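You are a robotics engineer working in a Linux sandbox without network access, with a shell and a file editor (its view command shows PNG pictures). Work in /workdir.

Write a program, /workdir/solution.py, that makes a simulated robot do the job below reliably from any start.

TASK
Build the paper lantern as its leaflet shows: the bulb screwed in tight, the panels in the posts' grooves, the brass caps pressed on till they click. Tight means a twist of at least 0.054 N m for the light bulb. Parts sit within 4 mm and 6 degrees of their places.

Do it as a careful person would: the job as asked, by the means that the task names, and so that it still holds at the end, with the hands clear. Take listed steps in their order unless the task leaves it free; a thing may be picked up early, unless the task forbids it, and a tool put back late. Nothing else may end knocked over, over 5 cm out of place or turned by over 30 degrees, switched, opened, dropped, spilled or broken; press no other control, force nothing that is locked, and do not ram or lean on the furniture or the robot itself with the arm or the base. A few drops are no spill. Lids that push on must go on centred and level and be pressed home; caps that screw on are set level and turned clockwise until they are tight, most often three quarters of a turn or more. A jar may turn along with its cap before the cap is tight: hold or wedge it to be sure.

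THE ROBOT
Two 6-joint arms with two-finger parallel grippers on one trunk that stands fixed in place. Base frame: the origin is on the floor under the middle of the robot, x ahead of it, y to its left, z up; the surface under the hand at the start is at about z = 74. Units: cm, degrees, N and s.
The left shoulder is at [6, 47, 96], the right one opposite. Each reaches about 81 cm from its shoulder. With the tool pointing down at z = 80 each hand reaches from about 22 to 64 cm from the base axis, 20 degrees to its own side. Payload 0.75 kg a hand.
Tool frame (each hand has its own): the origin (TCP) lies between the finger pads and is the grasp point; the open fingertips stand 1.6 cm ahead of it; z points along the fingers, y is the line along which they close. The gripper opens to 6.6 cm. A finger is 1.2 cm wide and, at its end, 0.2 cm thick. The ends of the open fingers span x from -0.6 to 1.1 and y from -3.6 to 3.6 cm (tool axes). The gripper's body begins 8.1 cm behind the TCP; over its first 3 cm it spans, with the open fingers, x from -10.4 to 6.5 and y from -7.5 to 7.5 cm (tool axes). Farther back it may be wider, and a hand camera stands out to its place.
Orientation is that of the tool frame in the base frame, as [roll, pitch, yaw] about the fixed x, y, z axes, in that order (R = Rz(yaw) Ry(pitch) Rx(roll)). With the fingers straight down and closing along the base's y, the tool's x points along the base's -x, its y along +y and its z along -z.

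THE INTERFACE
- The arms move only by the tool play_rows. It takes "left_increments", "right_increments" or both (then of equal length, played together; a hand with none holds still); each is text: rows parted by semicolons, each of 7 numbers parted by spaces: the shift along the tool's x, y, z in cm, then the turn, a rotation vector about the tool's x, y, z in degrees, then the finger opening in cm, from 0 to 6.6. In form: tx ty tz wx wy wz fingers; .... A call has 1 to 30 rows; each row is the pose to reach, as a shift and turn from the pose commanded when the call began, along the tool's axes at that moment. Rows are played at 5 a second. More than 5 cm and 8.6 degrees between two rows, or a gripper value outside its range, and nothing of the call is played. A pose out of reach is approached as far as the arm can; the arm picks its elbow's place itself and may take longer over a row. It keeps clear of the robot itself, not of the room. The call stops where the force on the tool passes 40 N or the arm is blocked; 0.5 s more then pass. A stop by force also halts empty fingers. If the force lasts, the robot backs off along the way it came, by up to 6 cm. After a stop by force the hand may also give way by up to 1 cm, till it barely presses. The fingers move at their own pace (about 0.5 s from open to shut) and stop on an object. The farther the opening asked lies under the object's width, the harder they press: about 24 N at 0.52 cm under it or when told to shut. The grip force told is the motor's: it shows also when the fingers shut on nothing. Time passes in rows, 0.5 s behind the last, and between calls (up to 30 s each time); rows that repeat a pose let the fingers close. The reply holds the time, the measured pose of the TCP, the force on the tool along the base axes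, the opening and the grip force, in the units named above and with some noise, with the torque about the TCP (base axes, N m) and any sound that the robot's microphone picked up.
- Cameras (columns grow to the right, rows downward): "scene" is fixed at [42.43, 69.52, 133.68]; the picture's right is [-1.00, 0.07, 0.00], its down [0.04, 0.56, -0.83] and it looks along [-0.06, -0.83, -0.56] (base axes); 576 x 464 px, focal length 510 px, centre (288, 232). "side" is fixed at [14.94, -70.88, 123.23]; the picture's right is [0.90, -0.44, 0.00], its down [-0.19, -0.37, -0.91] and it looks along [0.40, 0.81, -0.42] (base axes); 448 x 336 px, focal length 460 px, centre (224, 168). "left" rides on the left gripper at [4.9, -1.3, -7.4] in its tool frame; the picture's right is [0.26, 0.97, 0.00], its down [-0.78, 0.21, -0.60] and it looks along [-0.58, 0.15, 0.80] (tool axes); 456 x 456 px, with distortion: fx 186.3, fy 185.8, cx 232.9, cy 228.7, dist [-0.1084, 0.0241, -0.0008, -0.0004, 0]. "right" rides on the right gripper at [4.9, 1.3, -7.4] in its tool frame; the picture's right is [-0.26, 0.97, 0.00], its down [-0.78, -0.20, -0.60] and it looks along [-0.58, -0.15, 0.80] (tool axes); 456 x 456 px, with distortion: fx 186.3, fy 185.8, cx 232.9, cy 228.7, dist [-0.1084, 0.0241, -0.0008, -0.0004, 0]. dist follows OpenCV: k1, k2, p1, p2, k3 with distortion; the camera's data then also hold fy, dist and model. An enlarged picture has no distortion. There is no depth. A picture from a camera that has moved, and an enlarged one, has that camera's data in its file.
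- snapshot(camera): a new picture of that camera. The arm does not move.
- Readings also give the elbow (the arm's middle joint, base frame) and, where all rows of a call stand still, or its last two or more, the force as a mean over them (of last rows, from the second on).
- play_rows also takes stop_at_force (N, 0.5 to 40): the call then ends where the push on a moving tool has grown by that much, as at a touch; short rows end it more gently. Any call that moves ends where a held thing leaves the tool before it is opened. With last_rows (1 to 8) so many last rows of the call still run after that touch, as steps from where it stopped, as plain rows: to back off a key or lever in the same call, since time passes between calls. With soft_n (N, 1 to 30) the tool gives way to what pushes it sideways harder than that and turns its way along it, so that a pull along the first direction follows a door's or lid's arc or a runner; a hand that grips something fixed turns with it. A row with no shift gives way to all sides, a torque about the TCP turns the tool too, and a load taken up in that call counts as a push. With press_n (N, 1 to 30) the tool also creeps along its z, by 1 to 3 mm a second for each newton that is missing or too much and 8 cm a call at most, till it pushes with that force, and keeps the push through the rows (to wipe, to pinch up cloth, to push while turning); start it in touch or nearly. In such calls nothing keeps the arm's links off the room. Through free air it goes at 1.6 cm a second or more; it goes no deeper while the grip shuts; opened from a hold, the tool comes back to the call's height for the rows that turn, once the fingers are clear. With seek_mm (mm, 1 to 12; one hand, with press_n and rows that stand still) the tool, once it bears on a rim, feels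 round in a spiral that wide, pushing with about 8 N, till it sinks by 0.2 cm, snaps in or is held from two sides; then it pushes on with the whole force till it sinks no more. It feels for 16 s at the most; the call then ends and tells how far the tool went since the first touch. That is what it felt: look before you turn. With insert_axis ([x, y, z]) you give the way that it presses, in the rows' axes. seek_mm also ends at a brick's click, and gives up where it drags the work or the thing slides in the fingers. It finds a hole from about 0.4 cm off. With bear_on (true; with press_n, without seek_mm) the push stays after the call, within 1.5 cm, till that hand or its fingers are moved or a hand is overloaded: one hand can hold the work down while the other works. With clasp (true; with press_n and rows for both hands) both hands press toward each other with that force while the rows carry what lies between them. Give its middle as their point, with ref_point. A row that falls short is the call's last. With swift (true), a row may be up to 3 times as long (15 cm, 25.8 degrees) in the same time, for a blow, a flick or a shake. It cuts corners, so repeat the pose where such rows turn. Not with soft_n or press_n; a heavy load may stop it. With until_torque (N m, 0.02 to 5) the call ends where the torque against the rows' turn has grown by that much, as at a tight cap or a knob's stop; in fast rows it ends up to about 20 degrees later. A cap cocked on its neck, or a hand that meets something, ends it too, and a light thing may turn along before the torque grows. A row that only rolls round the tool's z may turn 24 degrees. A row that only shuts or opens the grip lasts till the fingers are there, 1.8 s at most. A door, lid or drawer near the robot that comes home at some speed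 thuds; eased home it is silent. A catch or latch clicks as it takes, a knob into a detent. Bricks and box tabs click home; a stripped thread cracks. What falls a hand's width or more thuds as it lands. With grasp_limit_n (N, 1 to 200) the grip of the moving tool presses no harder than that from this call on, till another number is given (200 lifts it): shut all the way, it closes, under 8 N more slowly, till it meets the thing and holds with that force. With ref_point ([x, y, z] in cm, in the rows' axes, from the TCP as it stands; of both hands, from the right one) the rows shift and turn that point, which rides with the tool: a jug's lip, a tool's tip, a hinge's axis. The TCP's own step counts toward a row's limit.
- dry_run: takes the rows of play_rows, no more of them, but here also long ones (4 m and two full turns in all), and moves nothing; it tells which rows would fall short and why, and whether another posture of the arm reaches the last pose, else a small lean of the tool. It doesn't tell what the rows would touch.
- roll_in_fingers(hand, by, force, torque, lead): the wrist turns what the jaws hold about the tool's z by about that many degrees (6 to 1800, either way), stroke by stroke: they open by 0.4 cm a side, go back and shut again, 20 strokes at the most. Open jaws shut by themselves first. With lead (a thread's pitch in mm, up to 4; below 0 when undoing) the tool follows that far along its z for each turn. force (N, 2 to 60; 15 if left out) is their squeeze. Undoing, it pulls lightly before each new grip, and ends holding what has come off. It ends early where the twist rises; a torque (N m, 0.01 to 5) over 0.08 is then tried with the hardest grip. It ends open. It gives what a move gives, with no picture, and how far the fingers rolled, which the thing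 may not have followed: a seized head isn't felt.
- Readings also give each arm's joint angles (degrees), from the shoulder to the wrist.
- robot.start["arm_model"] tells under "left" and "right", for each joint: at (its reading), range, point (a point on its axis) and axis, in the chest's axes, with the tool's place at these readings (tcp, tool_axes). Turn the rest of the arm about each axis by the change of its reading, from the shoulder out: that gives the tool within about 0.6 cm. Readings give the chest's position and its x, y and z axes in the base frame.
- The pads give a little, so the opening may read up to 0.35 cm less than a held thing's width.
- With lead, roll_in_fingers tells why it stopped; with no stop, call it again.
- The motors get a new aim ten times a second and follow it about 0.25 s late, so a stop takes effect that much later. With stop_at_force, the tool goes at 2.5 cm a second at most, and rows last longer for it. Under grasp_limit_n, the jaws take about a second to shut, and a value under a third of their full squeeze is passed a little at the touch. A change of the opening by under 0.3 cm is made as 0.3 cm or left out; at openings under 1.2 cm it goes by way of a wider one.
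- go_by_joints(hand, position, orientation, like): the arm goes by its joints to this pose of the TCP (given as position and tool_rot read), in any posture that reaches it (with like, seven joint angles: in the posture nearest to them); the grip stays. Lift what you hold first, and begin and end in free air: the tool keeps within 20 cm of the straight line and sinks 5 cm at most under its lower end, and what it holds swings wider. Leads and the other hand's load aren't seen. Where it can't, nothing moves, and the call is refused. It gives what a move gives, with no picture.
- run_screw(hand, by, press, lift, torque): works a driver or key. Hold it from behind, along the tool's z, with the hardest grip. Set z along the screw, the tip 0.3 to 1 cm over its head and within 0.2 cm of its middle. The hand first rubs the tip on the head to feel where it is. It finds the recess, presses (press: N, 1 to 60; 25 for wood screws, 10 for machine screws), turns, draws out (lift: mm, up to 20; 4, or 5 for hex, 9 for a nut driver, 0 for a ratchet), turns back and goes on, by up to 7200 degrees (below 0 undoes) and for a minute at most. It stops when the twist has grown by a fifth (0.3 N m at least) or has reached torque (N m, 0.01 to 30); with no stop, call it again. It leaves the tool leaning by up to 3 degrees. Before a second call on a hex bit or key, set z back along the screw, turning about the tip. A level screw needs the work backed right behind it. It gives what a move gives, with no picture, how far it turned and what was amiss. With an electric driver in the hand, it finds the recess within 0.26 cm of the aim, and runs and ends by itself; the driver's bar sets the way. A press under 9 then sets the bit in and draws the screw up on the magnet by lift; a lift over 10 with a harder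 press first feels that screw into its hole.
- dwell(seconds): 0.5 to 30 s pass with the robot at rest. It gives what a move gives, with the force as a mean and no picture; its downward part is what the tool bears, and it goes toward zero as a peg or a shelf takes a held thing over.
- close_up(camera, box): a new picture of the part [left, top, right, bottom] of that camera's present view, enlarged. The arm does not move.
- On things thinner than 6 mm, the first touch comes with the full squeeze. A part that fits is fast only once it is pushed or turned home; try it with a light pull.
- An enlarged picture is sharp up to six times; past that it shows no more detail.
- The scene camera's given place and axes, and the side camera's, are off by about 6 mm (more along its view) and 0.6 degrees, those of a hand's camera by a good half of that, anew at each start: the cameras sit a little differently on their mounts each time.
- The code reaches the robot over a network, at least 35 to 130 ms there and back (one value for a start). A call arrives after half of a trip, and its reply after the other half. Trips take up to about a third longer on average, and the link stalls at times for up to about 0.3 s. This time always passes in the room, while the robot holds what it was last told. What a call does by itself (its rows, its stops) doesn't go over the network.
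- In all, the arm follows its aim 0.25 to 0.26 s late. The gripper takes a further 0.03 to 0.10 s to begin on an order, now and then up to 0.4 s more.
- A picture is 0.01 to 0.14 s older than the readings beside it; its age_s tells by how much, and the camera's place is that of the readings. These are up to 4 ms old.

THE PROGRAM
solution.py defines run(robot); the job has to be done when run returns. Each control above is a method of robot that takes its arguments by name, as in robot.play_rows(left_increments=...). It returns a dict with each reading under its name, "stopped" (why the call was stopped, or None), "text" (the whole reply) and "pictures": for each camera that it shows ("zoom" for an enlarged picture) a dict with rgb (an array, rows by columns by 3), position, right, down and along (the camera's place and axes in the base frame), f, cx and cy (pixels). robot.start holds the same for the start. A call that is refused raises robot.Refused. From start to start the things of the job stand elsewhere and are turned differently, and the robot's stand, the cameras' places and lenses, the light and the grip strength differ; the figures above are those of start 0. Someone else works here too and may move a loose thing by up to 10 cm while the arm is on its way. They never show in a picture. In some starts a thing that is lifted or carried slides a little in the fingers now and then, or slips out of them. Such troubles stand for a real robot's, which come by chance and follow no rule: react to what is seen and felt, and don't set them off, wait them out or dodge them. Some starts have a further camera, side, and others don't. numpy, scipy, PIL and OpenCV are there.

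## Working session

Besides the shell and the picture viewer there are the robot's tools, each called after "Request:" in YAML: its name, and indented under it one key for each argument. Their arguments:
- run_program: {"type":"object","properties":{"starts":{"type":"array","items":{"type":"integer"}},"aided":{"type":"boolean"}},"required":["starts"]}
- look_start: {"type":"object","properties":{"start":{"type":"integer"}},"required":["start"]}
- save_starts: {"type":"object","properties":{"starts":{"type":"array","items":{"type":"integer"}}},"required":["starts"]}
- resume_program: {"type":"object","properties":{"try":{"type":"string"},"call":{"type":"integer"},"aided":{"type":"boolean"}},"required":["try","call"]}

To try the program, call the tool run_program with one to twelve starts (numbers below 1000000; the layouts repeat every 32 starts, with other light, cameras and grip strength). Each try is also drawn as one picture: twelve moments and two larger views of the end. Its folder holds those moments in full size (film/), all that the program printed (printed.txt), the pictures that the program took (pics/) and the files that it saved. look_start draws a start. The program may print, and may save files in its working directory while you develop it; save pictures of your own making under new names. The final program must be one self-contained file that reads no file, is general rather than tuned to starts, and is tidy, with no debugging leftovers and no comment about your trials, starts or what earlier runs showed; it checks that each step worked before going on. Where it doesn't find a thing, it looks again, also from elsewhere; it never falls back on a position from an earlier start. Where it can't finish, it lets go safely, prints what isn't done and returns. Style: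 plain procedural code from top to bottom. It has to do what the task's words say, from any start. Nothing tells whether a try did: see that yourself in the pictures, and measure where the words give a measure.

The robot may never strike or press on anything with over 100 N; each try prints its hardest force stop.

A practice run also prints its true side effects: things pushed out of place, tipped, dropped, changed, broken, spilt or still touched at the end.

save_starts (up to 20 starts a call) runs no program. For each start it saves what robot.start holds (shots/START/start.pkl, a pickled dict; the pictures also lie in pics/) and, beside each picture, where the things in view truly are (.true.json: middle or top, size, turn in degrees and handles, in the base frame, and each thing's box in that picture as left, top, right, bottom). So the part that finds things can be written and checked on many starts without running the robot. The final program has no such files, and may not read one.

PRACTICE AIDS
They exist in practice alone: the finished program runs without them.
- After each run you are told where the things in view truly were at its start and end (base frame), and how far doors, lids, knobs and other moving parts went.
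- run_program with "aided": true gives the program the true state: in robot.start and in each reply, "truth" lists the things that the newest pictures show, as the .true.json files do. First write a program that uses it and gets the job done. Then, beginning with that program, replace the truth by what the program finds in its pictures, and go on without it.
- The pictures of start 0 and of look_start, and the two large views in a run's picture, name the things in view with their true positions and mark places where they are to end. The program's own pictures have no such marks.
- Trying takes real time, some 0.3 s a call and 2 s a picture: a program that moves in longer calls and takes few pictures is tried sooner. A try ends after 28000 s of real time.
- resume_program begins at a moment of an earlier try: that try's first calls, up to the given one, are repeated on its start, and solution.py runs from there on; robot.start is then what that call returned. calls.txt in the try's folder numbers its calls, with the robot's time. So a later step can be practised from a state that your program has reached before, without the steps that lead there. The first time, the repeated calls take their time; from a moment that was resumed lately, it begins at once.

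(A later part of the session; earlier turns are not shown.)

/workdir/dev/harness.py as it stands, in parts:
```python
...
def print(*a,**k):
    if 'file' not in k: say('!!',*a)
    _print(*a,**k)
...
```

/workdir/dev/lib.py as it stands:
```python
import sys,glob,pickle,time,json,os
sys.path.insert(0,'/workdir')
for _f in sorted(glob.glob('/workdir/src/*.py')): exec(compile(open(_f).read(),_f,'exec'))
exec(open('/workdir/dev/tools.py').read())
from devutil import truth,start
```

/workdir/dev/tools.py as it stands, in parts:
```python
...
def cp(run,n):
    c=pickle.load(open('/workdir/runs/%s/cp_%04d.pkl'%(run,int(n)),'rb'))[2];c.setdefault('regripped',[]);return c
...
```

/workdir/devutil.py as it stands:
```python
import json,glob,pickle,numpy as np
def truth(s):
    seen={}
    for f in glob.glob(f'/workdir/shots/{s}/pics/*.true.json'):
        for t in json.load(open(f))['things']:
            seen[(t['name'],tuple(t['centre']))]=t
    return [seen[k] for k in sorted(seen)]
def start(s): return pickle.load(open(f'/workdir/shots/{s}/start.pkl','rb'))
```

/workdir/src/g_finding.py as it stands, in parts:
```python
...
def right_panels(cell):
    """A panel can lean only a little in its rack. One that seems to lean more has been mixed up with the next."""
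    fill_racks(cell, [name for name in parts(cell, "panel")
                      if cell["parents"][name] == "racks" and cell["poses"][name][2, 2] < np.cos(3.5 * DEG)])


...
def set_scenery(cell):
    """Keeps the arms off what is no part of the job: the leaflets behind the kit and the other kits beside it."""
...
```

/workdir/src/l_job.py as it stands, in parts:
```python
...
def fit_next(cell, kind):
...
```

```bash
cd /workdir; cat src/h_grips.py src/i_handling.py
```

```text
# ---------------------------------------------------------------- ways to hold the parts
# A grip is a pose of the tool in the part's axes. A cap that is taken askew turns as the fingers
# shut, so each grip has a second pose for when it is held. Ease is the opposite of cost.

BACK, SPARE, LIFT = 4.5, 0.9, 4.5
LAST_RESORT = 15.0
SLANT = {"bulb": 0.55, "cap": 0.12}


def grip_set(kind, grips, cost, width, squeeze=200, held=None):
    body = [(grips, np.concatenate([body_boxes(hand) for hand in HANDS]))]
    keep = gaps(body, box_list([(np.eye(4), SHAPES[kind]["boxes"])])) > 0.7
    return {"taken": grips[keep], "held": (grips if held is None else held)[keep], "cost": cost[keep],
            "width": (width + 0 * cost)[keep], "squeeze": squeeze}


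def base_grips():
    azimuth, lean = combinations(all_round(24), np.array([0, 15, 30, 45, 57]) * DEG)
    low_edge = FINGER_TIP * np.cos(lean) + 0.6 * np.sin(lean)
    grips = shift(0, 0, BASE_TOP + 0.4 + low_edge) @ tool_turn(azimuth, lean) @ shift(-0.3, 0, 0)
    grips[:, :2, 3] -= 0.5 * grips[:, :2, 2]
    return grip_set("base", grips, (lean / (35 * DEG)) ** 2, 3.15)


def post_grips():
    height, azimuth, lean = combinations([8, 9.5, 11, 12.5, 14], all_round(4), np.arange(-60, 71, 10) * DEG)
    cost = ((height - 9) / 4) ** 2 + ((np.abs(lean) - 40 * DEG) / (30 * DEG)) ** 2 + 1.0 * (lean <= 0)
    return grip_set("post", shift(0, 0, height) @ tool_turn(azimuth, lean) @ shift(-0.3, 0, 0), cost, 1.6)


def panel_grips():
    along, azimuth, lean = combinations(np.arange(-3.75, 3.8, 0.75), all_round(2), np.arange(-70, 71, 10) * DEG)
    grips = turn_z(azimuth) @ shift(along, 0, PANEL_HEIGHT - 0.3) @ tool_turn(0, lean) @ shift(-0.3, 0, 0)
    return grip_set("panel", grips, (along / 3.5) ** 2 + (lean / (60 * DEG)) ** 2 + 0.5 * (lean < -20 * DEG), 0.5)


def frame_grips():
    azimuth, lean = combinations(all_round(2), np.arange(-30, 61, 10) * DEG)
    grips = shift(0, 0, HANDLE_TOP - 0.6) @ tool_turn(azimuth, lean) @ shift(-0.3, 0, 0)
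    return grip_set("frame", grips, ((lean - 15 * DEG) / (35 * DEG)) ** 2, 1.22)


def round_grips(kind, heights, pulls, skews):
    """Grips all round a body of revolution; and, for one that lies, grips that are askew to it."""
    leans = np.arange(-130, 131, 10) * DEG
    sideways = all_round(24)[np.abs(np.sin(all_round(24))) < SLANT[kind]]
    height, azimuth, lean, skew = np.c_[combinations(heights, all_round(24), leans, [0]),
                                        combinations(heights, sideways, leans, np.array(skews) * DEG)]
    width = 2 * np.interp(height + 0.5, *SHAPES[kind]["profile"].T[::-1]) + 2 * np.abs(skew)
    grips = tool_turn(azimuth, lean) @ shift(-0.3, 0, -np.interp(height, heights, pulls))
    return shift(0, 0, height), skew, grips, width


def cap_grips():
    middle, skew, grips, width = round_grips("cap", [1.3], [0.95], np.r_[-120:-14:15, 15:121:15])
    endways = np.abs(skew) > 50 * DEG
    return grip_set("cap", middle @ turn_x(skew) @ grips, (wrap(skew, np.pi / 2) / (20 * DEG)) ** 2 + 2 * endways,
                    np.where(endways, 2.7 + 0.4 * np.abs(np.cos(skew)), width),
                    held=middle @ turn_x(endways * np.sign(skew) * np.pi / 2) @ grips)


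def bulb_grips():
    middle, skew, grips, width = round_grips("bulb", [1.0, 2.5, 3.9, 5.3], [0.9, 0.65, 0.45, 0.4], [-30, -15, 15, 30])
    cost = (skew / (15 * DEG)) ** 2 + ((middle[:, 2, 3] - 4.8) / 2.5) ** 2
    return grip_set("bulb", middle @ turn_x(skew) @ grips, cost, width, 12)


GRIPS = {"base": base_grips(), "post": post_grips(), "panel": panel_grips(), "frame": frame_grips(),
         "cap": cap_grips(), "bulb": bulb_grips()}


def clearance(cell, hand, tools, opening, fixed):
    """The room that an arm has at these tool poses. The fingertips may come right down to the table."""
    base = shoulder(cell, hand)
    bodies = arm_bodies(hand, link_poses(base, posture(base, tools)), opening)
    lowered = np.concatenate([shift(0, 0, -0.8) @ fixed[0][:1], fixed[0][1:]]), fixed[1]
    return np.minimum(gaps(bodies[:-2], fixed, 2.0) - 0.5, gaps(bodies[-2:], lowered, 1.5))


def reach_ease(cell, hand, tools, rise, least_elbow):
    """How far from the limits of its joints an arm is at these tool poses, above them and behind them."""
    qs = posture(shoulder(cell, hand), np.array([tools, shift(0, 0, rise) @ tools, tools @ shift(0, 0, -BACK)]))
    bend = np.minimum(joint_room(qs), qs[..., 2] - least_elbow).min(0) / DEG
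    lean = np.arccos(np.clip(-tools[..., 2, 2], -1, 1)) / DEG
    costs = (np.maximum(15 - bend, 0) / 8) ** 2 + (lean / 70) ** 4 + LAST_RESORT * ((bend < 1) | (lean > 78))
    return np.where((bend > -2) & (lean < 82), -costs, -np.inf)


def passing_room(cell, hand, name, tools, widths, rise, most):
    """The least room that an arm has as it comes to and leaves each of the first so many different tool poses."""
    keys = (tools.reshape(-1, 16) @ np.sin(np.arange(1, 17) ** 2) + widths).round(10)
    _, first, same_as = np.unique(keys, return_index=True, return_inverse=True)
    fixed, free = room(cell, [name]), np.full(len(first), -1.0)
    free[np.argsort(first)[:most]] = 1.5
    for up, back in ((0, 0), (0, 0.5), (0, 1), (0.33, 0), (0.66, 0), (1, 0)):
        left = first[free > -0.3]
        if len(left):
            passing = shift(0, 0, up * rise) @ tools[left] @ shift(0, 0, -back * BACK)
            here = clearance(cell, hand, passing, widths[left] + SPARE * (up == 0), fixed)
            free[same_as[left]] = np.minimum(free[same_as[left]], here)
    return free[same_as]


def ease(cell, hand, name, places, state, before, rise=LIFT, most=1200):
    """For each place of a part and each grip, how easily a hand comes and goes there, added to an ease before.

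    Only the most promising at each place are tried for room; with most = 0, what stands in the way is disregarded.
    """
    grips, widths = GRIPS[kind_of(name)][state], GRIPS[kind_of(name)]["width"]
    if holder_of(cell, name):
        grips, widths = inverse(cell["poses"][name])[None], np.array([cell["arms"][hand]["width"]])
    result = np.zeros((len(places), len(grips))) + before
    slant, down = np.abs(places[:, 2, :3] @ grips[:, :3, 1].T), places[:, 2, :3] @ grips[:, :3, 2].T < -0.2
    level = slant < (0.6 if len(grips) == 1 else SLANT.get(kind_of(name), 0.12))
    place, grip = np.nonzero(np.isfinite(result) & down & level)
    tools = places[place] @ grips[grip]
    reach = reach_ease(cell, hand, tools, rise, 25 * DEG if state == "taken" else 35 * DEG)
    score = result[place, grip] + reach - (slant[place, grip] / 0.25) ** 2
    best = np.lexsort((-score, place))
    best = best[np.isfinite(score[best])]
    rank = np.arange(len(best)) - np.searchsorted(place[best], place[best])
    best = best[np.argsort(2 * np.log1p(rank) - score[best])]
    free = np.full(len(best), 1.5)
    if most:
        free = passing_room(cell, hand, name, tools[best], widths[grip[best]], rise, most)
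    best, free = best[free > -0.3], free[free > -0.3]
    result[:] = -np.inf
    result[place[best], grip[best]] = score[best] - (np.maximum(1.2 - free, 0) / 0.6) ** 2 - LAST_RESORT * (free < 0.1)
    return result


def as_if_loose(cell, name):
    return dict(cell, parents={**cell["parents"], name: None})


def lift_for(cell, name):
    """How far a part has to be lifted to be free."""
    return RISE[kind_of(name)] if cell["parents"][name] == "base" else LIFT


def ease_of_taking(cell, hand, name):
    """For each grip, how easily a hand takes a part where it is. Grips like those tried before count less."""
    if holder_of(cell, name):
        return np.array([0 if holder_of(cell, name) == hand else -np.inf])
    grips, pose = GRIPS[kind_of(name)], pose_of(cell, name)
    repeats = sum(np.linalg.norm((pose @ grips["taken"] - tool) * (3, 3, 3, 1), axis=(1, 2)) < 2
                  for by, tool in cell["tried"] if by == hand and np.linalg.norm((tool - pose)[:3, 3]) < 15)
    return ease(cell, hand, name, pose[None], "taken", -grips["cost"] - 3 * repeats, lift_for(cell, name))[0]


def best_move(cell, name, places, costs=0, rise=LIFT):
    """The easiest way to carry a part to one of the places: its ease, the hand, the grip's and the place's index."""
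    moves = []
    for hand in HANDS:
        before = ease_of_taking(cell, hand, name) - np.reshape(costs, (-1, 1))
        scores = ease(cell, hand, name, places, "held", before, rise)
        place, grip = np.unravel_index(np.argmax(scores), scores.shape)
        moves.append((scores[place, grip], hand, grip, place))
    return max(moves, key=lambda move: move[0])


# ---------------------------------------------------------------- where the parts belong, in the base's axes

GROOVE_TOP = POST_TOP - BASE_TOP
OVER_PINS = GROOVE_TOP + 2.6
BULB_TIGHT, BULB_LEAD = 3.04, 0.28


def post_place(corner):
    """A post at a corner, its grooves facing its neighbours."""
    return shift(*PITCH * CORNERS[corner], HOLE_FLOOR) @ turn_z(np.pi + corner * np.pi / 2)


def panel_place(side, flip=0, along=0, across=0, height=0, swing=0, end=1):
    """A panel on a side. One of its ends is shifted toward its post and outward; the other swings out."""
    return (turn_z(side * np.pi / 2) @ shift(end * (PANEL_HALF + along), PITCH + across, BASE_TOP + height)
            @ turn_z(-end * swing) @ shift(-end * PANEL_HALF, 0, 0) @ turn_z(flip * np.pi))


# In the leaflet's order: for each seat of a kind, the poses at which a hand may let go of the part.
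GOALS = {"bulb": [shift(0, 0, SOCKET_TOP - 0.9) @ turn_z(all_round(24))],
         "post": [post_place(corner)[None] for corner in range(4)],
         "panel": [panel_place(side, np.arange(6) % 2, height=np.repeat([0, 2, 4], 2)) for side in range(4)],
         "frame": [shift(0, 0, POST_TOP) @ turn_z(all_round(4))],
         "cap": [shift(x, y, POST_TOP + PLATE) @ turn_z(all_round(24)) for x, y in PITCH * CORNERS]}
RISE = {"bulb": LIFT, "post": LIFT, "panel": OVER_PINS, "frame": LIFT, "cap": 3.0}


def seat(cell, local):
    """Carries a pose, or a stack of them, from the base's axes to the room's."""
    return pose_of(cell, "base") @ local


def drop_costs(goals):
    return goals[:, 2, 3] - goals[0, 2, 3]


# ---------------------------------------------------------------- taking, carrying and letting go

WEIGHT = {"frame": 1.0, "base": 6.5}
RELAY_COST = 3.5
TABLE_EDGE = -8.0
RESTS = {"cap": np.r_[turn_z(all_round(12)) @ LYING["cap"], turn_z(all_round(12))],
         "bulb": turn_z(all_round(12)) @ LYING["bulb"], "frame": turn_z(all_round(12))}


def go_to(cell, hand, tool, **options):
    """Brings the tool to a pose through free air, with the other arm out of the way."""
    q = posture(shoulder(cell, hand), tool)
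    make_room(cell, hand, [q])
    insist(travel(cell, hand, q, **options) or (
        travel(cell, OTHER[hand], PARKED[OTHER[hand]]) and travel(cell, hand, q, **options)), "no free way")


def widest_opening(cell, hand, name, tool, width):
    """An opening that leaves the fingers as much room outside as inside."""
    spares = np.arange(SPARE, 2.3, 0.2)
    free = clearance(cell, hand, np.array([tool] * len(spares)), width + spares, room(cell, [name]))
    return min(6.6, width + spares[np.argmax(np.minimum(free + 0.1, spares / 2) + 0.05 * spares)])


def off_table(cell, hand, tool):
    """The least shift upward that keeps the fingertips off the table at a tool's pose."""
    gap = gaps(finger_bodies(tool[None], cell["arms"][hand]["width"]), box_list(GROUND[:1]))[0]
    return shift(0, 0, max(0.03 - gap, 0))


def reach_for(cell, hand, name, grip, width):
    """Looks at a part once more from close by and puts the open fingers round it."""
    planned = pose_of(cell, name) @ grip
    go_to(cell, hand, planned @ shift(0, 0, -BACK), opening=widest_opening(cell, hand, name, planned, width), hold=1)
    seen = sharpen(cell, name, hand, [grip[:3, 3]], 0.12, [name], rounds=3)[name]
    if seen == 0 or (not seen and cell["parents"][name] is None):
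        lose(cell, name)
    insist(seen, f"{name} is not where it was")
    tool = pose_of(cell, name) @ grip
    insist(np.linalg.norm(tool - planned) < 1.5, f"{name} has moved")
    tool = off_table(cell, hand, tool) @ tool
    make_room(cell, hand, [posture(shoulder(cell, hand), tool)])
    settle(cell, hand, tool @ shift(0, 0, -2.8), 0.25)
    settle(cell, hand, tool, 0.2, tries=2)
    insist(np.linalg.norm((pose_of(cell, hand) - tool)[:3, 3]) < 1, "the fingers have met something")
    if borne(cell, hand):
        cell["arms"][hand]["trim"] = np.zeros(6)
        go_straight(cell, hand, shift(0, 0, max((pose_of(cell, hand) - tool)[2, 3], 0) + 0.05) @ tool)


def shut_on(cell, hand, name, grip):
    """Shuts the fingers on the part between them, which is then taken to move with the hand."""
    holding = GRIPS[kind_of(name)]
    taken, held = holding["taken"][grip], holding["held"][grip]
    tool = pose_of(cell, name) @ taken
    set_fingers(cell, hand, 0, grasp_limit_n=holding["squeeze"])
    miss = to_twist(inverse(pose_of(cell, hand)) @ tool) * (1, 0, 1, 0, 1, 0)
    if cell["parents"][name] in (None, "racks"):
        cell["rested"][name] = cell["poses"][name], cell["parents"][name]
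    set_frame(cell, name, from_twist(miss) @ inverse(held), doubt(0.01, 0.1), hand)
    loosen(cell, name, slide_doubt(cell, name, 0.15, 2))
    if kind_of(name) in LYING:
        askew = max(abs(held[2, 1]), abs(taken[2, 1] - held[2, 1]))
        loosen(cell, name, doubt(0.03, (2, 2, 4 + 30 * askew * (askew < 0.7)), held))
    cell["arms"][hand].update(holds=name, lift=WEIGHT.get(name, 0))


def take_hold(cell, hand, name, grip):
    taken, width = (GRIPS[kind_of(name)][key][grip] for key in ("taken", "width"))
    cell["tried"] = cell["tried"][-3:] + [(hand, pose_of(cell, name) @ taken)]
    reach_for(cell, hand, name, taken, width)
    shut_on(cell, hand, name, grip)


def lift(cell, hand, rise):
    """Lifts what the hand has taken, and looks how it sits in the fingers."""
    go_straight(cell, hand, shift(0, 0, rise) @ pose_of(cell, hand), 1.2, hold=1)
    line_up(cell, hand, None, shape_of(cell["arms"][hand]["holds"])["boxes"][0], 0.25)


def pick_up(cell, hand, name, grip):
    rise = lift_for(cell, name)
    take_hold(cell, hand, name, grip)
    lift(cell, hand, rise)
    cell["tried"] = []


def let_go(cell, hand, pose, covariance, parent=None):
    """Opens the fingers and draws back. The part is taken to be at this pose."""
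    arm = cell["arms"][hand]
    name, tool = arm["holds"], pose_of(cell, hand)
    arm.update(holds=None, lift=0)
    set_frame(cell, name, pose, covariance, parent)
    set_fingers(cell, hand, widest_opening(cell, hand, name, tool, arm["width"] + 0.2))
    go_straight(cell, hand, tool @ shift(0, 0, -BACK))


def tool_for(cell, hand, place):
    """The tool's pose that brings the held part to a place."""
    return place @ inverse(cell["poses"][cell["arms"][hand]["holds"]])


def bring_over(cell, hand, place, rise=LIFT):
    go_to(cell, hand, tool_for(cell, hand, shift(0, 0, rise) @ place), hold=1)
    make_room(cell, hand, [posture(shoulder(cell, hand), tool_for(cell, hand, place))])


def hover(cell, hand, place, tolerance=0.2, tries=3):
    """Brings the held part to a place in free air."""
    name = cell["arms"][hand]["holds"]
    settle(cell, hand, tool_for(cell, hand, place), tolerance, cell["poses"][name][:3, 3], tries)
    insist(np.linalg.norm((pose_of(cell, name) - place)[:3, 3]) < 1.4, f"{name} does not get over its place")


def ease_in(cell, hand, *steps, pace=0.8):
    """Goes on through places of the held part, each with the force that it exerts if it is held up there."""
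    return push(cell, hand, [(tool_for(cell, hand, place), force) for place, force in steps], pace)


def line_up(cell, hand, onto, points, tolerance, others=(), afresh=False):
    """Looks at the held part, and at what it goes onto, till some points of it are known well against that.

    Where the cameras at hand do not suffice, the other hand comes to look. Afresh, what was seen before is
    doubted and that hand first looks from new places. A part that may lie anywhere can be put down unseen.
    """
    name = cell["arms"][hand]["holds"]
    axis = cell["poses"][name][:3, 2]
    loosen(cell, name, slide_doubt(cell, name, 0.15, 3))
    if onto:
        loosen(cell, "base", doubt((0.1, 0.1, 0), (0, 0, 0.7)))
    names = [onto] * bool(onto) + list(others) + [name]
    working = grown(arm_at(cell, hand, joints(cell, hand)), 5)
    if afresh:
        loosen(cell, name, slide_doubt(cell, name, 0.6, 8))
        for frame in [side + " shoulder" for side in HANDS] + fixed_cameras(cell):
            loosen(cell, frame, doubt(0.2, 0.1))
        sharpen(cell, name, onto, points, tolerance / 3, names, OTHER[hand], working, 3, cell["lenses"])
    seen = sharpen(cell, name, onto, points, tolerance, names)
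    if not seen[name]:
        loosen(cell, name, slide_doubt(cell, name, 0.5, 20))
    if not seen[name] or seen.get(onto) == 0 or point_doubt(cell, onto, name, points) > 2 * tolerance:
        again = sharpen(cell, name, onto, points, tolerance, names, OTHER[hand], working, 3)
        if onto and seen[onto] == again[onto] == 0:
            lose(cell, "base")
        insist(not onto or "base" not in cell["lost"], "the base has moved")
        insist(seen[name] or again[name] or (not onto and kind_of(name) in RESTS), f"{name} is not seen in the hand")
    insist(cell["poses"][name][:3, 2] @ axis > 0.7, f"{name} lies the other way round in the hand")


def on_table(cell):
    return [name for name in parts(cell, "base", *RESTS) if cell["parents"][name] is None]


def lower_onto(cell, hand, place):
    """Brings the held part down on a free place."""
    name = cell["arms"][hand]["holds"]
    check_places(cell, [other for other in on_table(cell) if np.linalg.norm((pose_of(cell, other) - place)[:2, 3])
                        < 11 + sum(np.abs(shape_of(part)["boxes"][..., :2]).max() for part in (name, other))])
    others = box_list(GROUND[1:] + loose_bodies(cell, ["racks"] * (kind_of(name) not in RESTS)))
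    insist(gaps([(place[None], shape_of(name)["boxes"])], others)[0] > 0, f"the place for {name} is taken")
    bring_over(cell, hand, place)
    line_up(cell, hand, None, [(0, 0, 0)], 0.2)
    place = off_table(cell, hand, tool_for(cell, hand, place)) @ place
    hover(cell, hand, shift(0, 0, 1.2) @ place, 0.3)
    ease_in(cell, hand, (place, -(1 + cell["arms"][hand]["lift"]) * Z))


def put_down(cell, hand, place):
    name = cell["arms"][hand]["holds"]
    lower_onto(cell, hand, place)
    let_go(cell, hand, place, resting_doubt(name, place, 0.4, 6))
    sharpen(cell, name, hand, [(0, 0, 0)], 0.15, [name], rounds=2)


def regrip(cell, hand, grip, place):
    """Stands the held part on the table and shifts the fingers on it, opened so little that it cannot fall."""
    arm = cell["arms"][hand]
    name = arm["holds"]
    cell["regripped"].append(name)
    lower_onto(cell, hand, place)
    upright = levelled(pose_of(cell, name), place[2, 3])
    upright[:2, 3] += (pose_of(cell, hand)[:2, 3] - upright[:2, 3]) @ np.outer(*[pose_of(cell, hand)[:2, 1]] * 2)
    arm["holds"] = None
    set_frame(cell, name, upright, resting_doubt(name, upright, 0.2, 2))
    set_fingers(cell, hand, arm["width"] + 0.8)
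    go_straight(cell, hand, upright @ GRIPS[kind_of(name)]["taken"][grip], 0.8)
    shut_on(cell, hand, name, grip)
    lift(cell, hand, LIFT)


def table_spots(cell, step):
    """Points of the table before the leaflets that things may be put on."""
    return apply(pose_of(cell, "racks"), grid_points(np.arange(-5, 27, step), np.arange(-39, 9, step), [0]))


def resting_places(cell, name, margin, count):
    """Some poses at which a part may be put down, a margin away from everything else."""
    rests = RESTS.get(kind_of(name), turn_z(all_round(12)))
    places = (shift(*table_spots(cell, 1.5).T)[:, None] @ rests).reshape(-1, 4, 4)
    places = cell["random"].permutation(places)[:5 * count]
    fixed = box_list(cell["scenery"] + loose_bodies(cell, [name]) + cell["reserved"])
    return places[gaps([(places, shape_of(name)["boxes"])], fixed, margin + 0.1) > margin][:count]


def onward_ease(cell, name, places, goals, worth, rise):
    """For each of the places, how easily a part gets from there to one of the goals, each of which has a worth."""
    loose, before, results = as_if_loose(cell, name), worth[:, None] - GRIPS[kind_of(name)]["cost"], []
    for hand in HANDS:
        at_goal = ease(loose, hand, name, goals, "held", before, rise, 2000).max(0)
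        results.append(ease(loose, hand, name, places, "taken", at_goal, most=3000).max(1))
    return np.max(results, 0) - RELAY_COST


def best_relay(cell, name, goals, later):
    """The best move to a place on the table, from where the part can go on to a goal in a later cell."""
    best, taking = (-np.inf, None, None, None), [ease_of_taking(cell, hand, name) for hand in HANDS]
    for margin, count, further in ((4, 300, 0), (2.5, 500, 0), (1.5, 800, 1), (1, 1200, 2)):
        enough = best[0] > np.max(taking) - (3 + further) * RELAY_COST or np.max(taking) == -np.inf
        places = [] if enough else resting_places(cell, name, margin, count)
        if len(places):
            putting = np.array([ease(cell, hand, name, places, "held", before, most=2000)
                                for hand, before in zip(HANDS, taking)])
            worth = onward_ease(later, name, places, goals, np.zeros(len(goals)), RISE[kind_of(name)])
            for _ in range(further):
                worth = np.maximum(worth, onward_ease(later, name, places, places, worth - RELAY_COST, LIFT))
            near_edge = np.maximum(TABLE_EDGE + 11 - (inverse(pose_of(cell, "racks")) @ places)[:, 0, 3], 0)
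            scores = putting + (worth - near_edge / 4)[:, None]
            hand, k, grip = np.unravel_index(np.argmax(scores), scores.shape)
            best = max(best, (scores[hand, k, grip], HANDS[hand], grip, places[k]), key=lambda move: move[0])
    return best


def best_regrip(cell, name, goals):
    """The best place on the table to stand a held post or panel on, and the grip near the present one to change to."""
    hand, grips, loose = holder_of(cell, name), GRIPS[kind_of(name)], as_if_loose(cell, name)
    change, places = cell["poses"][name] @ grips["taken"], resting_places(cell, name, 2.5, 400)
    near = (np.linalg.norm(change[:, :3, 3], axis=1) < 2.5) & (change[:, 1, 1] > 0.9)
    before = np.where(near, -grips["cost"], -np.inf) - drop_costs(goals)[:, None]
    at_goal = ease(loose, hand, name, goals, "held", before, RISE[kind_of(name)]).max(0)
    scores = ease(loose, hand, name, places, "taken", ease(cell, hand, name, places, "held", 0) + at_goal)
    k, grip = np.unravel_index(np.argmax(scores), scores.shape)
    return scores[k, grip] - 2 * RELAY_COST, hand, grip, places[k]


def relay_guess(cell, names, goals):
    """For each part, seat and hand that takes the part, a guess at the ease by way of the table.

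    It is harder where the hand has to change, which it cannot for a part that does not rest on the table.
    """
    loose, kind = as_if_loose(cell, names[0]), kind_of(names[0])
    taking = np.array([[ease_of_taking(cell, hand, name).max() for hand in HANDS] for name in names])
    setting = np.array([[ease(loose, hand, names[0], places, "held", -GRIPS[kind]["cost"], RISE[kind]).max()
                         for hand in HANDS] for places in goals])
    costs = (2 * RELAY_COST, 5 * RELAY_COST) if kind in RESTS else (LAST_RESORT + 2 * RELAY_COST, np.inf)
    return (taking[:, None, :, None] + setting[:, None] - np.where(np.eye(2), *costs)).max(3)


def room_at(cell, hand, goals):
    """For each goal of the held part, how much room the hand and its joints would have there."""
    tools = tool_for(cell, hand, goals)
    return np.minimum(clearance(cell, hand, tools, cell["arms"][hand]["width"], room(cell)),
                      10 * joint_room(posture(shoulder(cell, hand), tools)))


def fetch(cell, name, goals):
    """Takes a part so that it can be brought to one of the goals, if need be by way of a place on the table.

    Gives the hand that has it and the goal's index.
    """
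    kind = kind_of(name)
    for _ in range(10):
        locate_lost(cell)
        holder = holder_of(cell, name)
        score, hand, grip, goal = best_move(cell, name, goals, drop_costs(goals), RISE[kind])
        relay, passable = (-np.inf,), holder and room_at(cell, holder, goals).max() > -0.2
        if kind in RESTS and score < -1.5 * RELAY_COST:
            relay = best_relay(cell, name, goals, cell)
        elif holder and score < -LAST_RESORT and cell["regripped"].count(name) < (2 if passable else 8):
            relay = best_regrip(cell, name, goals)
        elif not holder and score < -LAST_RESORT:
            guess, taker = max(zip(relay_guess(cell, [name], [goals])[0, 0], HANDS))
            relay = guess, taker, np.argmax(ease_of_taking(cell, taker, name))
        if holder and relay[0] > score and kind in RESTS:
            put_down(cell, holder, relay[3])
        elif holder and relay[0] > score:
            regrip(cell, holder, *relay[2:])
        elif holder and score > -np.inf:
            return holder, goal
        elif holder:
            insist(passable, f"{name} is held so that it cannot be put anywhere")
            return holder, np.argmax(room_at(cell, holder, goals))
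        else:
            score, hand, grip = max((score, hand, grip), relay[:3], key=lambda move: move[0])
            insist(score > -np.inf, f"{name} is out of reach")
            pick_up(cell, hand, name, grip)
    raise RuntimeError(f"{name} cannot be brought to its place")
```

```bash
cd /workdir; tail -3 runs/045_start81/calls.txt | cut -c1-300; ls -la --time-style=full-iso runs/045_start81 runs/045_start82 | head -30; cat > /tmp/t81.py <<'E'
exec(open('/workdir/dev/lib.py').read())
import resource,faulthandler
faulthandler.dump_traceback_later(200,exit=True)
c=cp('045_start81',112)
class R:
    Refused=ValueError
    def __getattr__(s,k):
        def f(**kw):
            print('CALL',k,time.process_time(),resource.getrusage(resource.RUSAGE_SELF).ru_maxrss/1e3);sys.exit()
        return f
c['robot']=R()
set_scenery(c);right_panels(c)
print(time.process_time())
fit_next(c,'bulb')
E
timeout 300 python3 /tmp/t81.py 2>&1 | tail -20; free -m; df -h /workdir /tmp | cat
```

```text
110 239.5 s play_rows
111 241.2 s play_rows
112 241.4 s close_up
runs/045_start81:
total 2376
drwxr-xr-x   5 agent agent    4096 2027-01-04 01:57:09.828920477 +0000 .
drwxr-xr-x 162 agent agent    4096 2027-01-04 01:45:42.920895371 +0000 ..
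-rw-r--r--   1 agent agent    2246 1970-01-01 00:00:00.000000000 +0000 calls.txt
-rw-r--r--   1 agent agent  381260 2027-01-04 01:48:11.096900787 +0000 cp_0075.pkl
-rw-r--r--   1 agent agent  381785 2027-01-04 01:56:25.042306269 +0000 cp_0112.pkl
drwxr-xr-x   2 agent agent    4096 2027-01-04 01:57:09.812920477 +0000 film
-rw-r--r--   1 agent agent 1459924 1970-01-01 00:00:00.000000000 +0000 film.png
-rw-r--r--   1 agent agent   15429 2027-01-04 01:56:25.042306269 +0000 log.txt
drwxr-xr-x   2 agent agent    4096 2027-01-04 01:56:24.087675426 +0000 pics
-rw-r--r--   1 agent agent       0 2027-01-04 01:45:00.750350476 +0000 printed.txt
-rw-r--r--   1 agent agent  159361 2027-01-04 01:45:00.350801250 +0000 solution.py
drwxr-xr-x   2 agent agent    4096 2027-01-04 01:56:24.099871705 +0000 views

runs/045_start82:
total 10292
drwxr-xr-x   5 agent agent    4096 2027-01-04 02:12:49.240954812 +0000 .
drwxr-xr-x 162 agent agent    4096 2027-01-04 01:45:42.920895371 +0000 ..
-rw-r--r--   1 agent agent  705816 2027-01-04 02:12:29.632954095 +0000 calls.pkl
-rw-r--r--   1 agent agent   14869 1970-01-01 00:00:00.000000000 +0000 calls.txt
-rw-r--r--   1 agent agent  381263 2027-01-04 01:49:28.590624361 +0000 cp_0080.pkl
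-rw-r--r--   1 agent agent  381620 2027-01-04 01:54:35.235932394 +0000 cp_0102.pkl
-rw-r--r--   1 agent agent  381642 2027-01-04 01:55:00.534517356 +0000 cp_0119.pkl
-rw-r--r--   1 agent agent  381623 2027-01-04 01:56:12.874446114 +0000 cp_0178.pkl
-rw-r--r--   1 agent agent  381996 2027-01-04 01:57:38.880778968 +0000 cp_0222.pkl
-rw-r--r--   1 agent agent  382184 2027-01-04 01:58:17.692541604 +0000 cp_0245.pkl
-rw-r--r--   1 agent agent  382382 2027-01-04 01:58:48.164881658 +0000 cp_0267.pkl
-rw-r--r--   1 agent agent  382559 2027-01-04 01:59:57.923763910 +0000 cp_0306.pkl
-rw-r--r--   1 agent agent  382759 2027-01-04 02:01:06.597625607 +0000 cp_0333.pkl
0.84574867
CALL play_rows 34.543087981 2762.308
               total        used        free      shared  buff/cache   available
Mem:            3987         434        2932          13         912        3552
Swap:              0           0           0
Filesystem      Size  Used Avail Use% Mounted on
/dev/vda        252G   24G   58G  29% /
/dev/vda        252G   24G   58G  29% /
```

```bash
cd /workdir; ./lg 045_start90 | grep -v " see " | awk '/fit_next frame/{f=1} f' | head -120 | cut -c1-190
```

```text
[408 781s] ===== fit_next frame
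[412 781s] lose cap 4
[419 802s]   -> is_at cap 4 False
[421 802s]   -> examine right camera cap 4 [ 56.16 -11.46] False 
[424 802s]   -> examine side camera cap 4 [ 59.16 -11.93] False 
[425 802s]   -> examine side camera cap 4 [ 62.66 -11.39] False 
[428 808s]   -> examine right camera cap 4 [ 49.68 -14.02] True [ 48.03 -14.2   74.86] yaw 4.9 tilt 87.7
[428 808s] pick_up right frame lean 10 az -88 at [-0.3   0.    4.08] [ 48.84 -17.26  73.99] yaw 90.8 tilt 0.2
[441 820s]   -> line_up None sd 2.483 mm [ 486.6 -173.9  784.9] deg [-0.1  0.2 90.4]
[441 820s]   -> pick_up width 1.99
[451 840s] !! Trouble: frame is not seen in the hand.
[461 851s] !! Trouble: frame is not seen in the hand.
[461 851s] put_down right [ 48.83 -17.26  73.99] yaw 90.7 tilt 0.2
[463 851s] lose cap 4
[465 851s]   -> is_at cap 4 False
[481 869s]   -> examine scene camera cap 4 [45.26 30.46] False 
[483 869s]   -> examine side camera cap 4 [43.76 30.44] False 
[506 930s] !! Trouble: cap 4 is not found.
[510 930s] lose cap 4
[515 939s]   -> is_at cap 4 False
[530 962s]   -> examine scene camera cap 4 [44.77 30.45] False 
[532 962s]   -> examine side camera cap 4 [44.27 30.45] False 
[555 1054s]   -> examine left camera cap 4 [45.27 30.46] False 
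[555 1054s] !! Trouble: cap 4 is not found.
[555 1054s] put_down right [ 48.83 -17.26  73.99] yaw 90.7 tilt 0.2
[556 1054s] lose cap 4
[561 1062s]   -> is_at cap 4 False
[578 1091s]   -> examine scene camera cap 4 [46.27 30.47] False 
[579 1091s]   -> examine scene camera cap 4 [43.77 30.44] False 
[581 1091s]   -> examine side camera cap 4 [44.27 30.45] False 
[602 1174s] !! Trouble: cap 4 is not found.
[606 1174s] lose cap 4
[608 1174s]   -> is_at cap 4 False
[623 1193s]   -> examine scene camera cap 4 [44.77 30.45] False 
[625 1193s]   -> examine side camera cap 4 [43.27 30.44] False 
[647 1279s] !! Trouble: cap 4 is not found.
[649 1279s]   -> is_at cap 4 False
[665 1306s]   -> examine scene camera cap 4 [46.27 30.47] False 
[667 1306s]   -> examine side camera cap 4 [43.27 30.44] False 
[683 1347s] !! Trouble: cap 4 is not found.
[683 1347s] !! Stopped: a step has failed again and again.
[683 1347s] put_down right [ 48.83 -17.26  73.99] yaw 90.7 tilt 0.2
[685 1347s] lose cap 4
[687 1347s]   -> is_at cap 4 False
[704 1400s]   -> examine scene camera cap 4 [44.77 30.45] False 
[706 1400s]   -> examine side camera cap 4 [43.77 30.44] False 
[727 1459s] !! Stopped: cap 4 is not found.
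[729 1470s] !! Not done: frame, cap.
[729 1470s] END real 2142s cpu 301s
```

```bash
cd /workdir; cat vw; ./lg 045_start90 see | awk '/fit_next frame/{f=1} f' | head -75 | cut -c1-170; ls runs/045_start90/views | awk -F. '$1>=408 && $1<=462 && $2=="jpg"' | tr '\n' ' '
```

```text
#!/usr/bin/env python3
# mv RUN cols size n n n ... : montage of logged views -> /tmp/m.png
import sys,glob,numpy as np,cv2
from PIL import Image
run,cols,size=sys.argv[1],int(sys.argv[2]),int(sys.argv[3]);ims=[]
for n in sys.argv[4:]:
    raw=n.endswith('r');n=int(n.rstrip('r'))
    if raw:
        import pickle;im=pickle.load(open(glob.glob(f'/workdir/runs/{run}*/views/{n:04d}.pkl')[0],'rb'))[1]['rgb']
    else: im=np.array(Image.open(glob.glob(f'/workdir/runs/{run}*/views/{n:04d}.jpg')[0]))
    s=size/max(im.shape[:2]);im=cv2.resize(im,None,fx=s,fy=s,interpolation=cv2.INTER_AREA if s<1 else cv2.INTER_CUBIC);cv2.putText(im,str(n),(3,14),0,.5,(255,255,0),1);ims.append(im)
h=max(i.shape[0] for i in ims);w=max(i.shape[1] for i in ims);W=np.zeros((h*((len(ims)+cols-1)//cols),w*cols,3),np.uint8)
for k,i in enumerate(ims): W[k//cols*h:k//cols*h+i.shape[0],k%cols*w:k%cols*w+i.shape[1]]=i
Image.fromarray(W).save('/tmp/m.png')
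[408 781s] ===== fit_next frame
[409 781s]    see 409 scene frame q0.73 n818 s0 WIDER [-0.19  0.2   0.  ] [ 0.  -0.   3.4]
[410 781s]    see 410 scene cap 1 q0.80 n61 s0  [-0.   -0.01  0.02] [ 0.1 -0.5  0. ]
[411 781s]    see 411 scene cap 3 q0.84 n85 s0  [ 0.   -0.01  0.01] [ 0.1 -0.1  0. ]
[412 781s]    see 412 side cap 4 q0.26 n78 s2 REJECTED [ 0.    0.35 -0.36] [-0.2 -0.7 -0. ]
[412 781s] lose cap 4
[413 781s]    see 413 scene cap 4 q0.00 n39 s0 REJECTED [0. 0. 0.] [0. 0. 0.]
[416 794s]    see 416 right cap 4 q0.00 n79 s0 REJECTED [-0. -0.  0.] [ 0. -0.  0.]
[419 802s]    see 419 right cap 4 q0.01 n66 s5 REJECTED [-0.28  0.33  0.04] [-0.4 -0.5  0.1]
[419 802s]   -> is_at cap 4 False
[421 802s]    see 421 right cap 4 hidden
[421 802s]    see 421 right cap 4 hidden
[421 802s]    see 421 right cap 4 hidden
[421 802s]    see 421 right cap 4 hidden
[421 802s]    see 421 right cap 4 hidden
[421 802s]    see 421 right cap 4 hidden
[421 802s]    see 421 right cap 4 hidden
[421 802s]    see 421 right cap 4 hidden
[421 802s]    see 421 right cap 4 hidden
[421 802s]    see 421 right cap 4 hidden
[421 802s]    see 421 right cap 4 hidden
[421 802s]   -> examine right camera cap 4 [ 56.16 -11.46] False 
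[424 802s]    see 424 side cap 4 q0.54 n29 s9 REJECTED [-0.03  0.06 -0.78] [-0.5 -4.6  0. ]
[424 802s]    see 424 side cap 4 q0.39 n31 s7 REJECTED [-0.02  0.55  0.75] [ 6.7 -3.2  0. ]
[424 802s]    see 424 side cap 4 q0.43 n31 s8 REJECTED [-0.01 -0.62  0.59] [-20.5   0.9   0. ]
[424 802s]    see 424 side cap 4 q0.48 n30 s14 REJECTED [-0.04 -0.76 -1.09] [-19.2  -2.3  -0. ]
[424 802s]    see 424 side cap 4 q0.24 n29 s3 REJECTED [-0.    0.39 -0.53] [-5.1 -1.3  0.1]
[424 802s]    see 424 side cap 4 q0.38 n39 s9 REJECTED [-0.03  0.98  0.45] [-5.5 -1.6 -0. ]
[424 802s]    see 424 side cap 4 q0.38 n20 s4 REJECTED [ 0.   -0.73  0.6 ] [-7.3  0.9  0. ]
[424 802s]    see 424 side cap 4 q0.40 n23 s3 REJECTED [0.   0.55 0.52] [3.4 0.4 0. ]
[424 802s]    see 424 side cap 4 q0.47 n37 s10  [-0.02 -0.32  0.53] [17.3 -2.6 -0. ]
[424 802s]    see 424 side cap 4 q0.33 n39 s3 REJECTED [-0.35  0.02 -0.01] [ 2.8  0.2 -0. ]
[424 802s]    see 424 side cap 4 q0.36 n24 s1 REJECTED [-0.01 -0.36 -0.11] [ 0.9 -0.7 -0. ]
[424 802s]    see 424 side cap 4 q0.37 n29 s4 REJECTED [-0.01  0.53  0.11] [12.8  2.6 -0. ]
[424 802s]   -> examine side camera cap 4 [ 59.16 -11.93] False 
[425 802s]    see 425 side cap 4 q0.58 n55 s14  [ 0.05 -0.51 -1.37] [ 2.6  0.4 -0.1]
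[425 802s]    see 425 side cap 4 q0.25 n45 s4 REJECTED [ 0.03 -0.58 -0.04] [ 8.3  0.  -0. ]
[425 802s]    see 425 side cap 4 q0.30 n63 s3 REJECTED [ 0.02 -0.45 -0.34] [-8.6  1.9  0. ]
[425 802s]    see 425 side cap 4 q0.52 n41 s10  [0.02 0.4  0.61] [-17.    2.1   0.1]
[425 802s]    see 425 side cap 4 q0.34 n68 s1 REJECTED [0.   0.18 0.26] [ 6.6 -1.2 -0. ]
[425 802s]    see 425 side cap 4 q0.49 n39 s6  [0.01 0.45 0.48] [13.7  2.8 -0. ]
[425 802s]    see 425 side cap 4 q0.31 n64 s2 REJECTED [-0.01 -0.07  0.53] [ 5.8  0.4 -0. ]
[425 802s]    see 425 side cap 4 q0.32 n56 s1 REJECTED [-0.02  0.24 -0.45] [ 1.5 -0.3  0. ]
[425 802s]    see 425 side cap 4 q0.38 n47 s2 REJECTED [-0.01 -0.04 -0.37] [ 1.  -2.4 -0.2]
[425 802s]    see 425 side cap 4 q0.34 n78 s3 REJECTED [-0.    0.33  0.6 ] [-0.5  0.6 -0. ]
[425 802s]    see 425 side cap 4 q0.30 n43 s3 REJECTED [-0.63 -0.11 -0.02] [-1.3  0.1  1. ]
[425 802s]   -> examine side camera cap 4 [ 62.66 -11.39] False 
[428 808s]    see 428 right cap 4 q0.51 n52 s3  [-0.09  0.26 -0.04] [-4.9 -2.4 -0. ]
[428 808s]    see 428 right cap 4 q0.31 n49 s1 REJECTED [-0.03 -0.05 -0.38] [ 6.1 -0.3 -0.1]
[428 808s]    see 428 right cap 4 q0.38 n33 s1 REJECTED [-0.02  0.34 -0.05] [ 3.5 -0.4 -0. ]
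[428 808s]    see 428 right cap 4 q0.25 n52 s3 REJECTED [-0.01  0.27 -0.7 ] [-4.4 -0.1 -0. ]
[428 808s]    see 428 right cap 4 q0.34 n41 s1 REJECTED [ 0.17 -0.37 -0.  ] [ 0.8 -0.5 -0.7]
[428 808s]    see 428 right cap 4 q0.53 n29 s2 REJECTED [-0.03  0.5  -0.37] [ 3.4 -0.8  0.1]
[428 808s]    see 428 right cap 4 q0.36 n33 s2 REJECTED [-0.03  0.04 -0.03] [10.  -0.8 -0. ]
[428 808s]    see 428 right cap 4 q0.30 n47 s2 REJECTED [-0.02 -0.55 -0.16] [-3.  2. -0.]
[428 808s]    see 428 right cap 4 q0.56 n30 s4 REJECTED [0.02 0.56 0.39] [15.7 -0.2 -0. ]
[428 808s]    see 428 right cap 4 q0.27 n29 s2 REJECTED [ 0.01 -0.42 -0.38] [-1.6 -0.4 -0. ]
[428 808s]    see 428 right cap 4 q0.46 n24 s2 REJECTED [-0.02  0.03  0.54] [-3.7 -0.1 -0. ]
[428 808s]    see 428 right cap 4 q0.31 n33 s3 REJECTED [-0.01 -0.27  0.4 ] [-13.3  -0.4   0. ]
[428 808s]   -> examine right camera cap 4 [ 49.68 -14.02] True [ 48.03 -14.2   74.86] yaw 4.9 tilt 87.7
[428 808s] pick_up right frame lean 10 az -88 at [-0.3   0.    4.08] [ 48.84 -17.26  73.99] yaw 90.8 tilt 0.2
[430 814s]    see 430 right frame q0.66 n457 s4  [-0.09  0.13 -0.08] [ 0.2  0.2 -0.1]
[435 820s]    see 435 scene frame q0.10 n736 s3 REJECTED [0.23 0.05 0.2 ] [ 0.6 -4.8 -0.2]
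[436 820s]    see 436 right frame q0.20 n406 s4 REJECTED [-0.27 -0.02  0.03] [-0.7 -1.6  0.3]
[437 820s]    see 437 side frame q0.20 n671 s2 REJECTED [-0.16 -0.02  0.2 ] [-0.2 -0.5 -0.1]
[438 820s]    see 438 left frame q0.19 n74 s2 REJECTED [ 0.06  0.23 -0.47] [1.  0.4 0.2]
[439 820s]    see 439 scene frame q0.34 n794 s17 REJECTED [-0.81  0.12 -3.62] [ 1.   5.3 -1. ]
[440 820s]    see 440 right frame q0.32 n436 s19 REJECTED [ 0.09 -0.01 -3.72] [ 0.4 -7.2  0.4]
[441 820s]    see 441 side frame q0.20 n649 s2 REJECTED [-0.3  -0.22  0.41] [-3.1  0.6  0.1]
[441 820s]   -> line_up None sd 2.483 mm [ 486.6 -173.9  784.9] deg [-0.1  0.2 90.4]
[441 820s]   -> pick_up width 1.99
[443 826s]    see 443 side base hidden
[443 826s]    see 443 side post 1 q0.62 n44 s4  [ 0.06  0.06 -0.01] [-0.   1.5  0.2]
[443 826s]    see 443 side post 4 q0.68 n92 s0  [-0.01  0.01  0.  ] [ 0.2 -0.5  0.2]
[443 826s]    see 443 side post 3 q0.85 n106 s1  [-0.03  0.03 -0.  ] [-0.4 -0.3  0.6]
0408.jpg 0409.jpg 0410.jpg 0411.jpg 0412.jpg 0413.jpg 0416.jpg 0419.jpg 0420.jpg 0421.jpg 0422.jpg 0423.jpg 0424.jpg 0425.jpg 0427.jpg 0428.jpg 0430.jpg 0435.jpg 0436.jpg 0437.jpg 0438.jpg 0439.jpg 0440.jpg 0441.jpg 0443.jpg 0444.jpg 0445.jpg 0447.jpg 0449.jpg 0451.jpg 0453.jpg 0454.jpg 0455.jpg 0456.jpg 0457.jpg 0459.jpg 0461.jpg 0462.jpg 
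```

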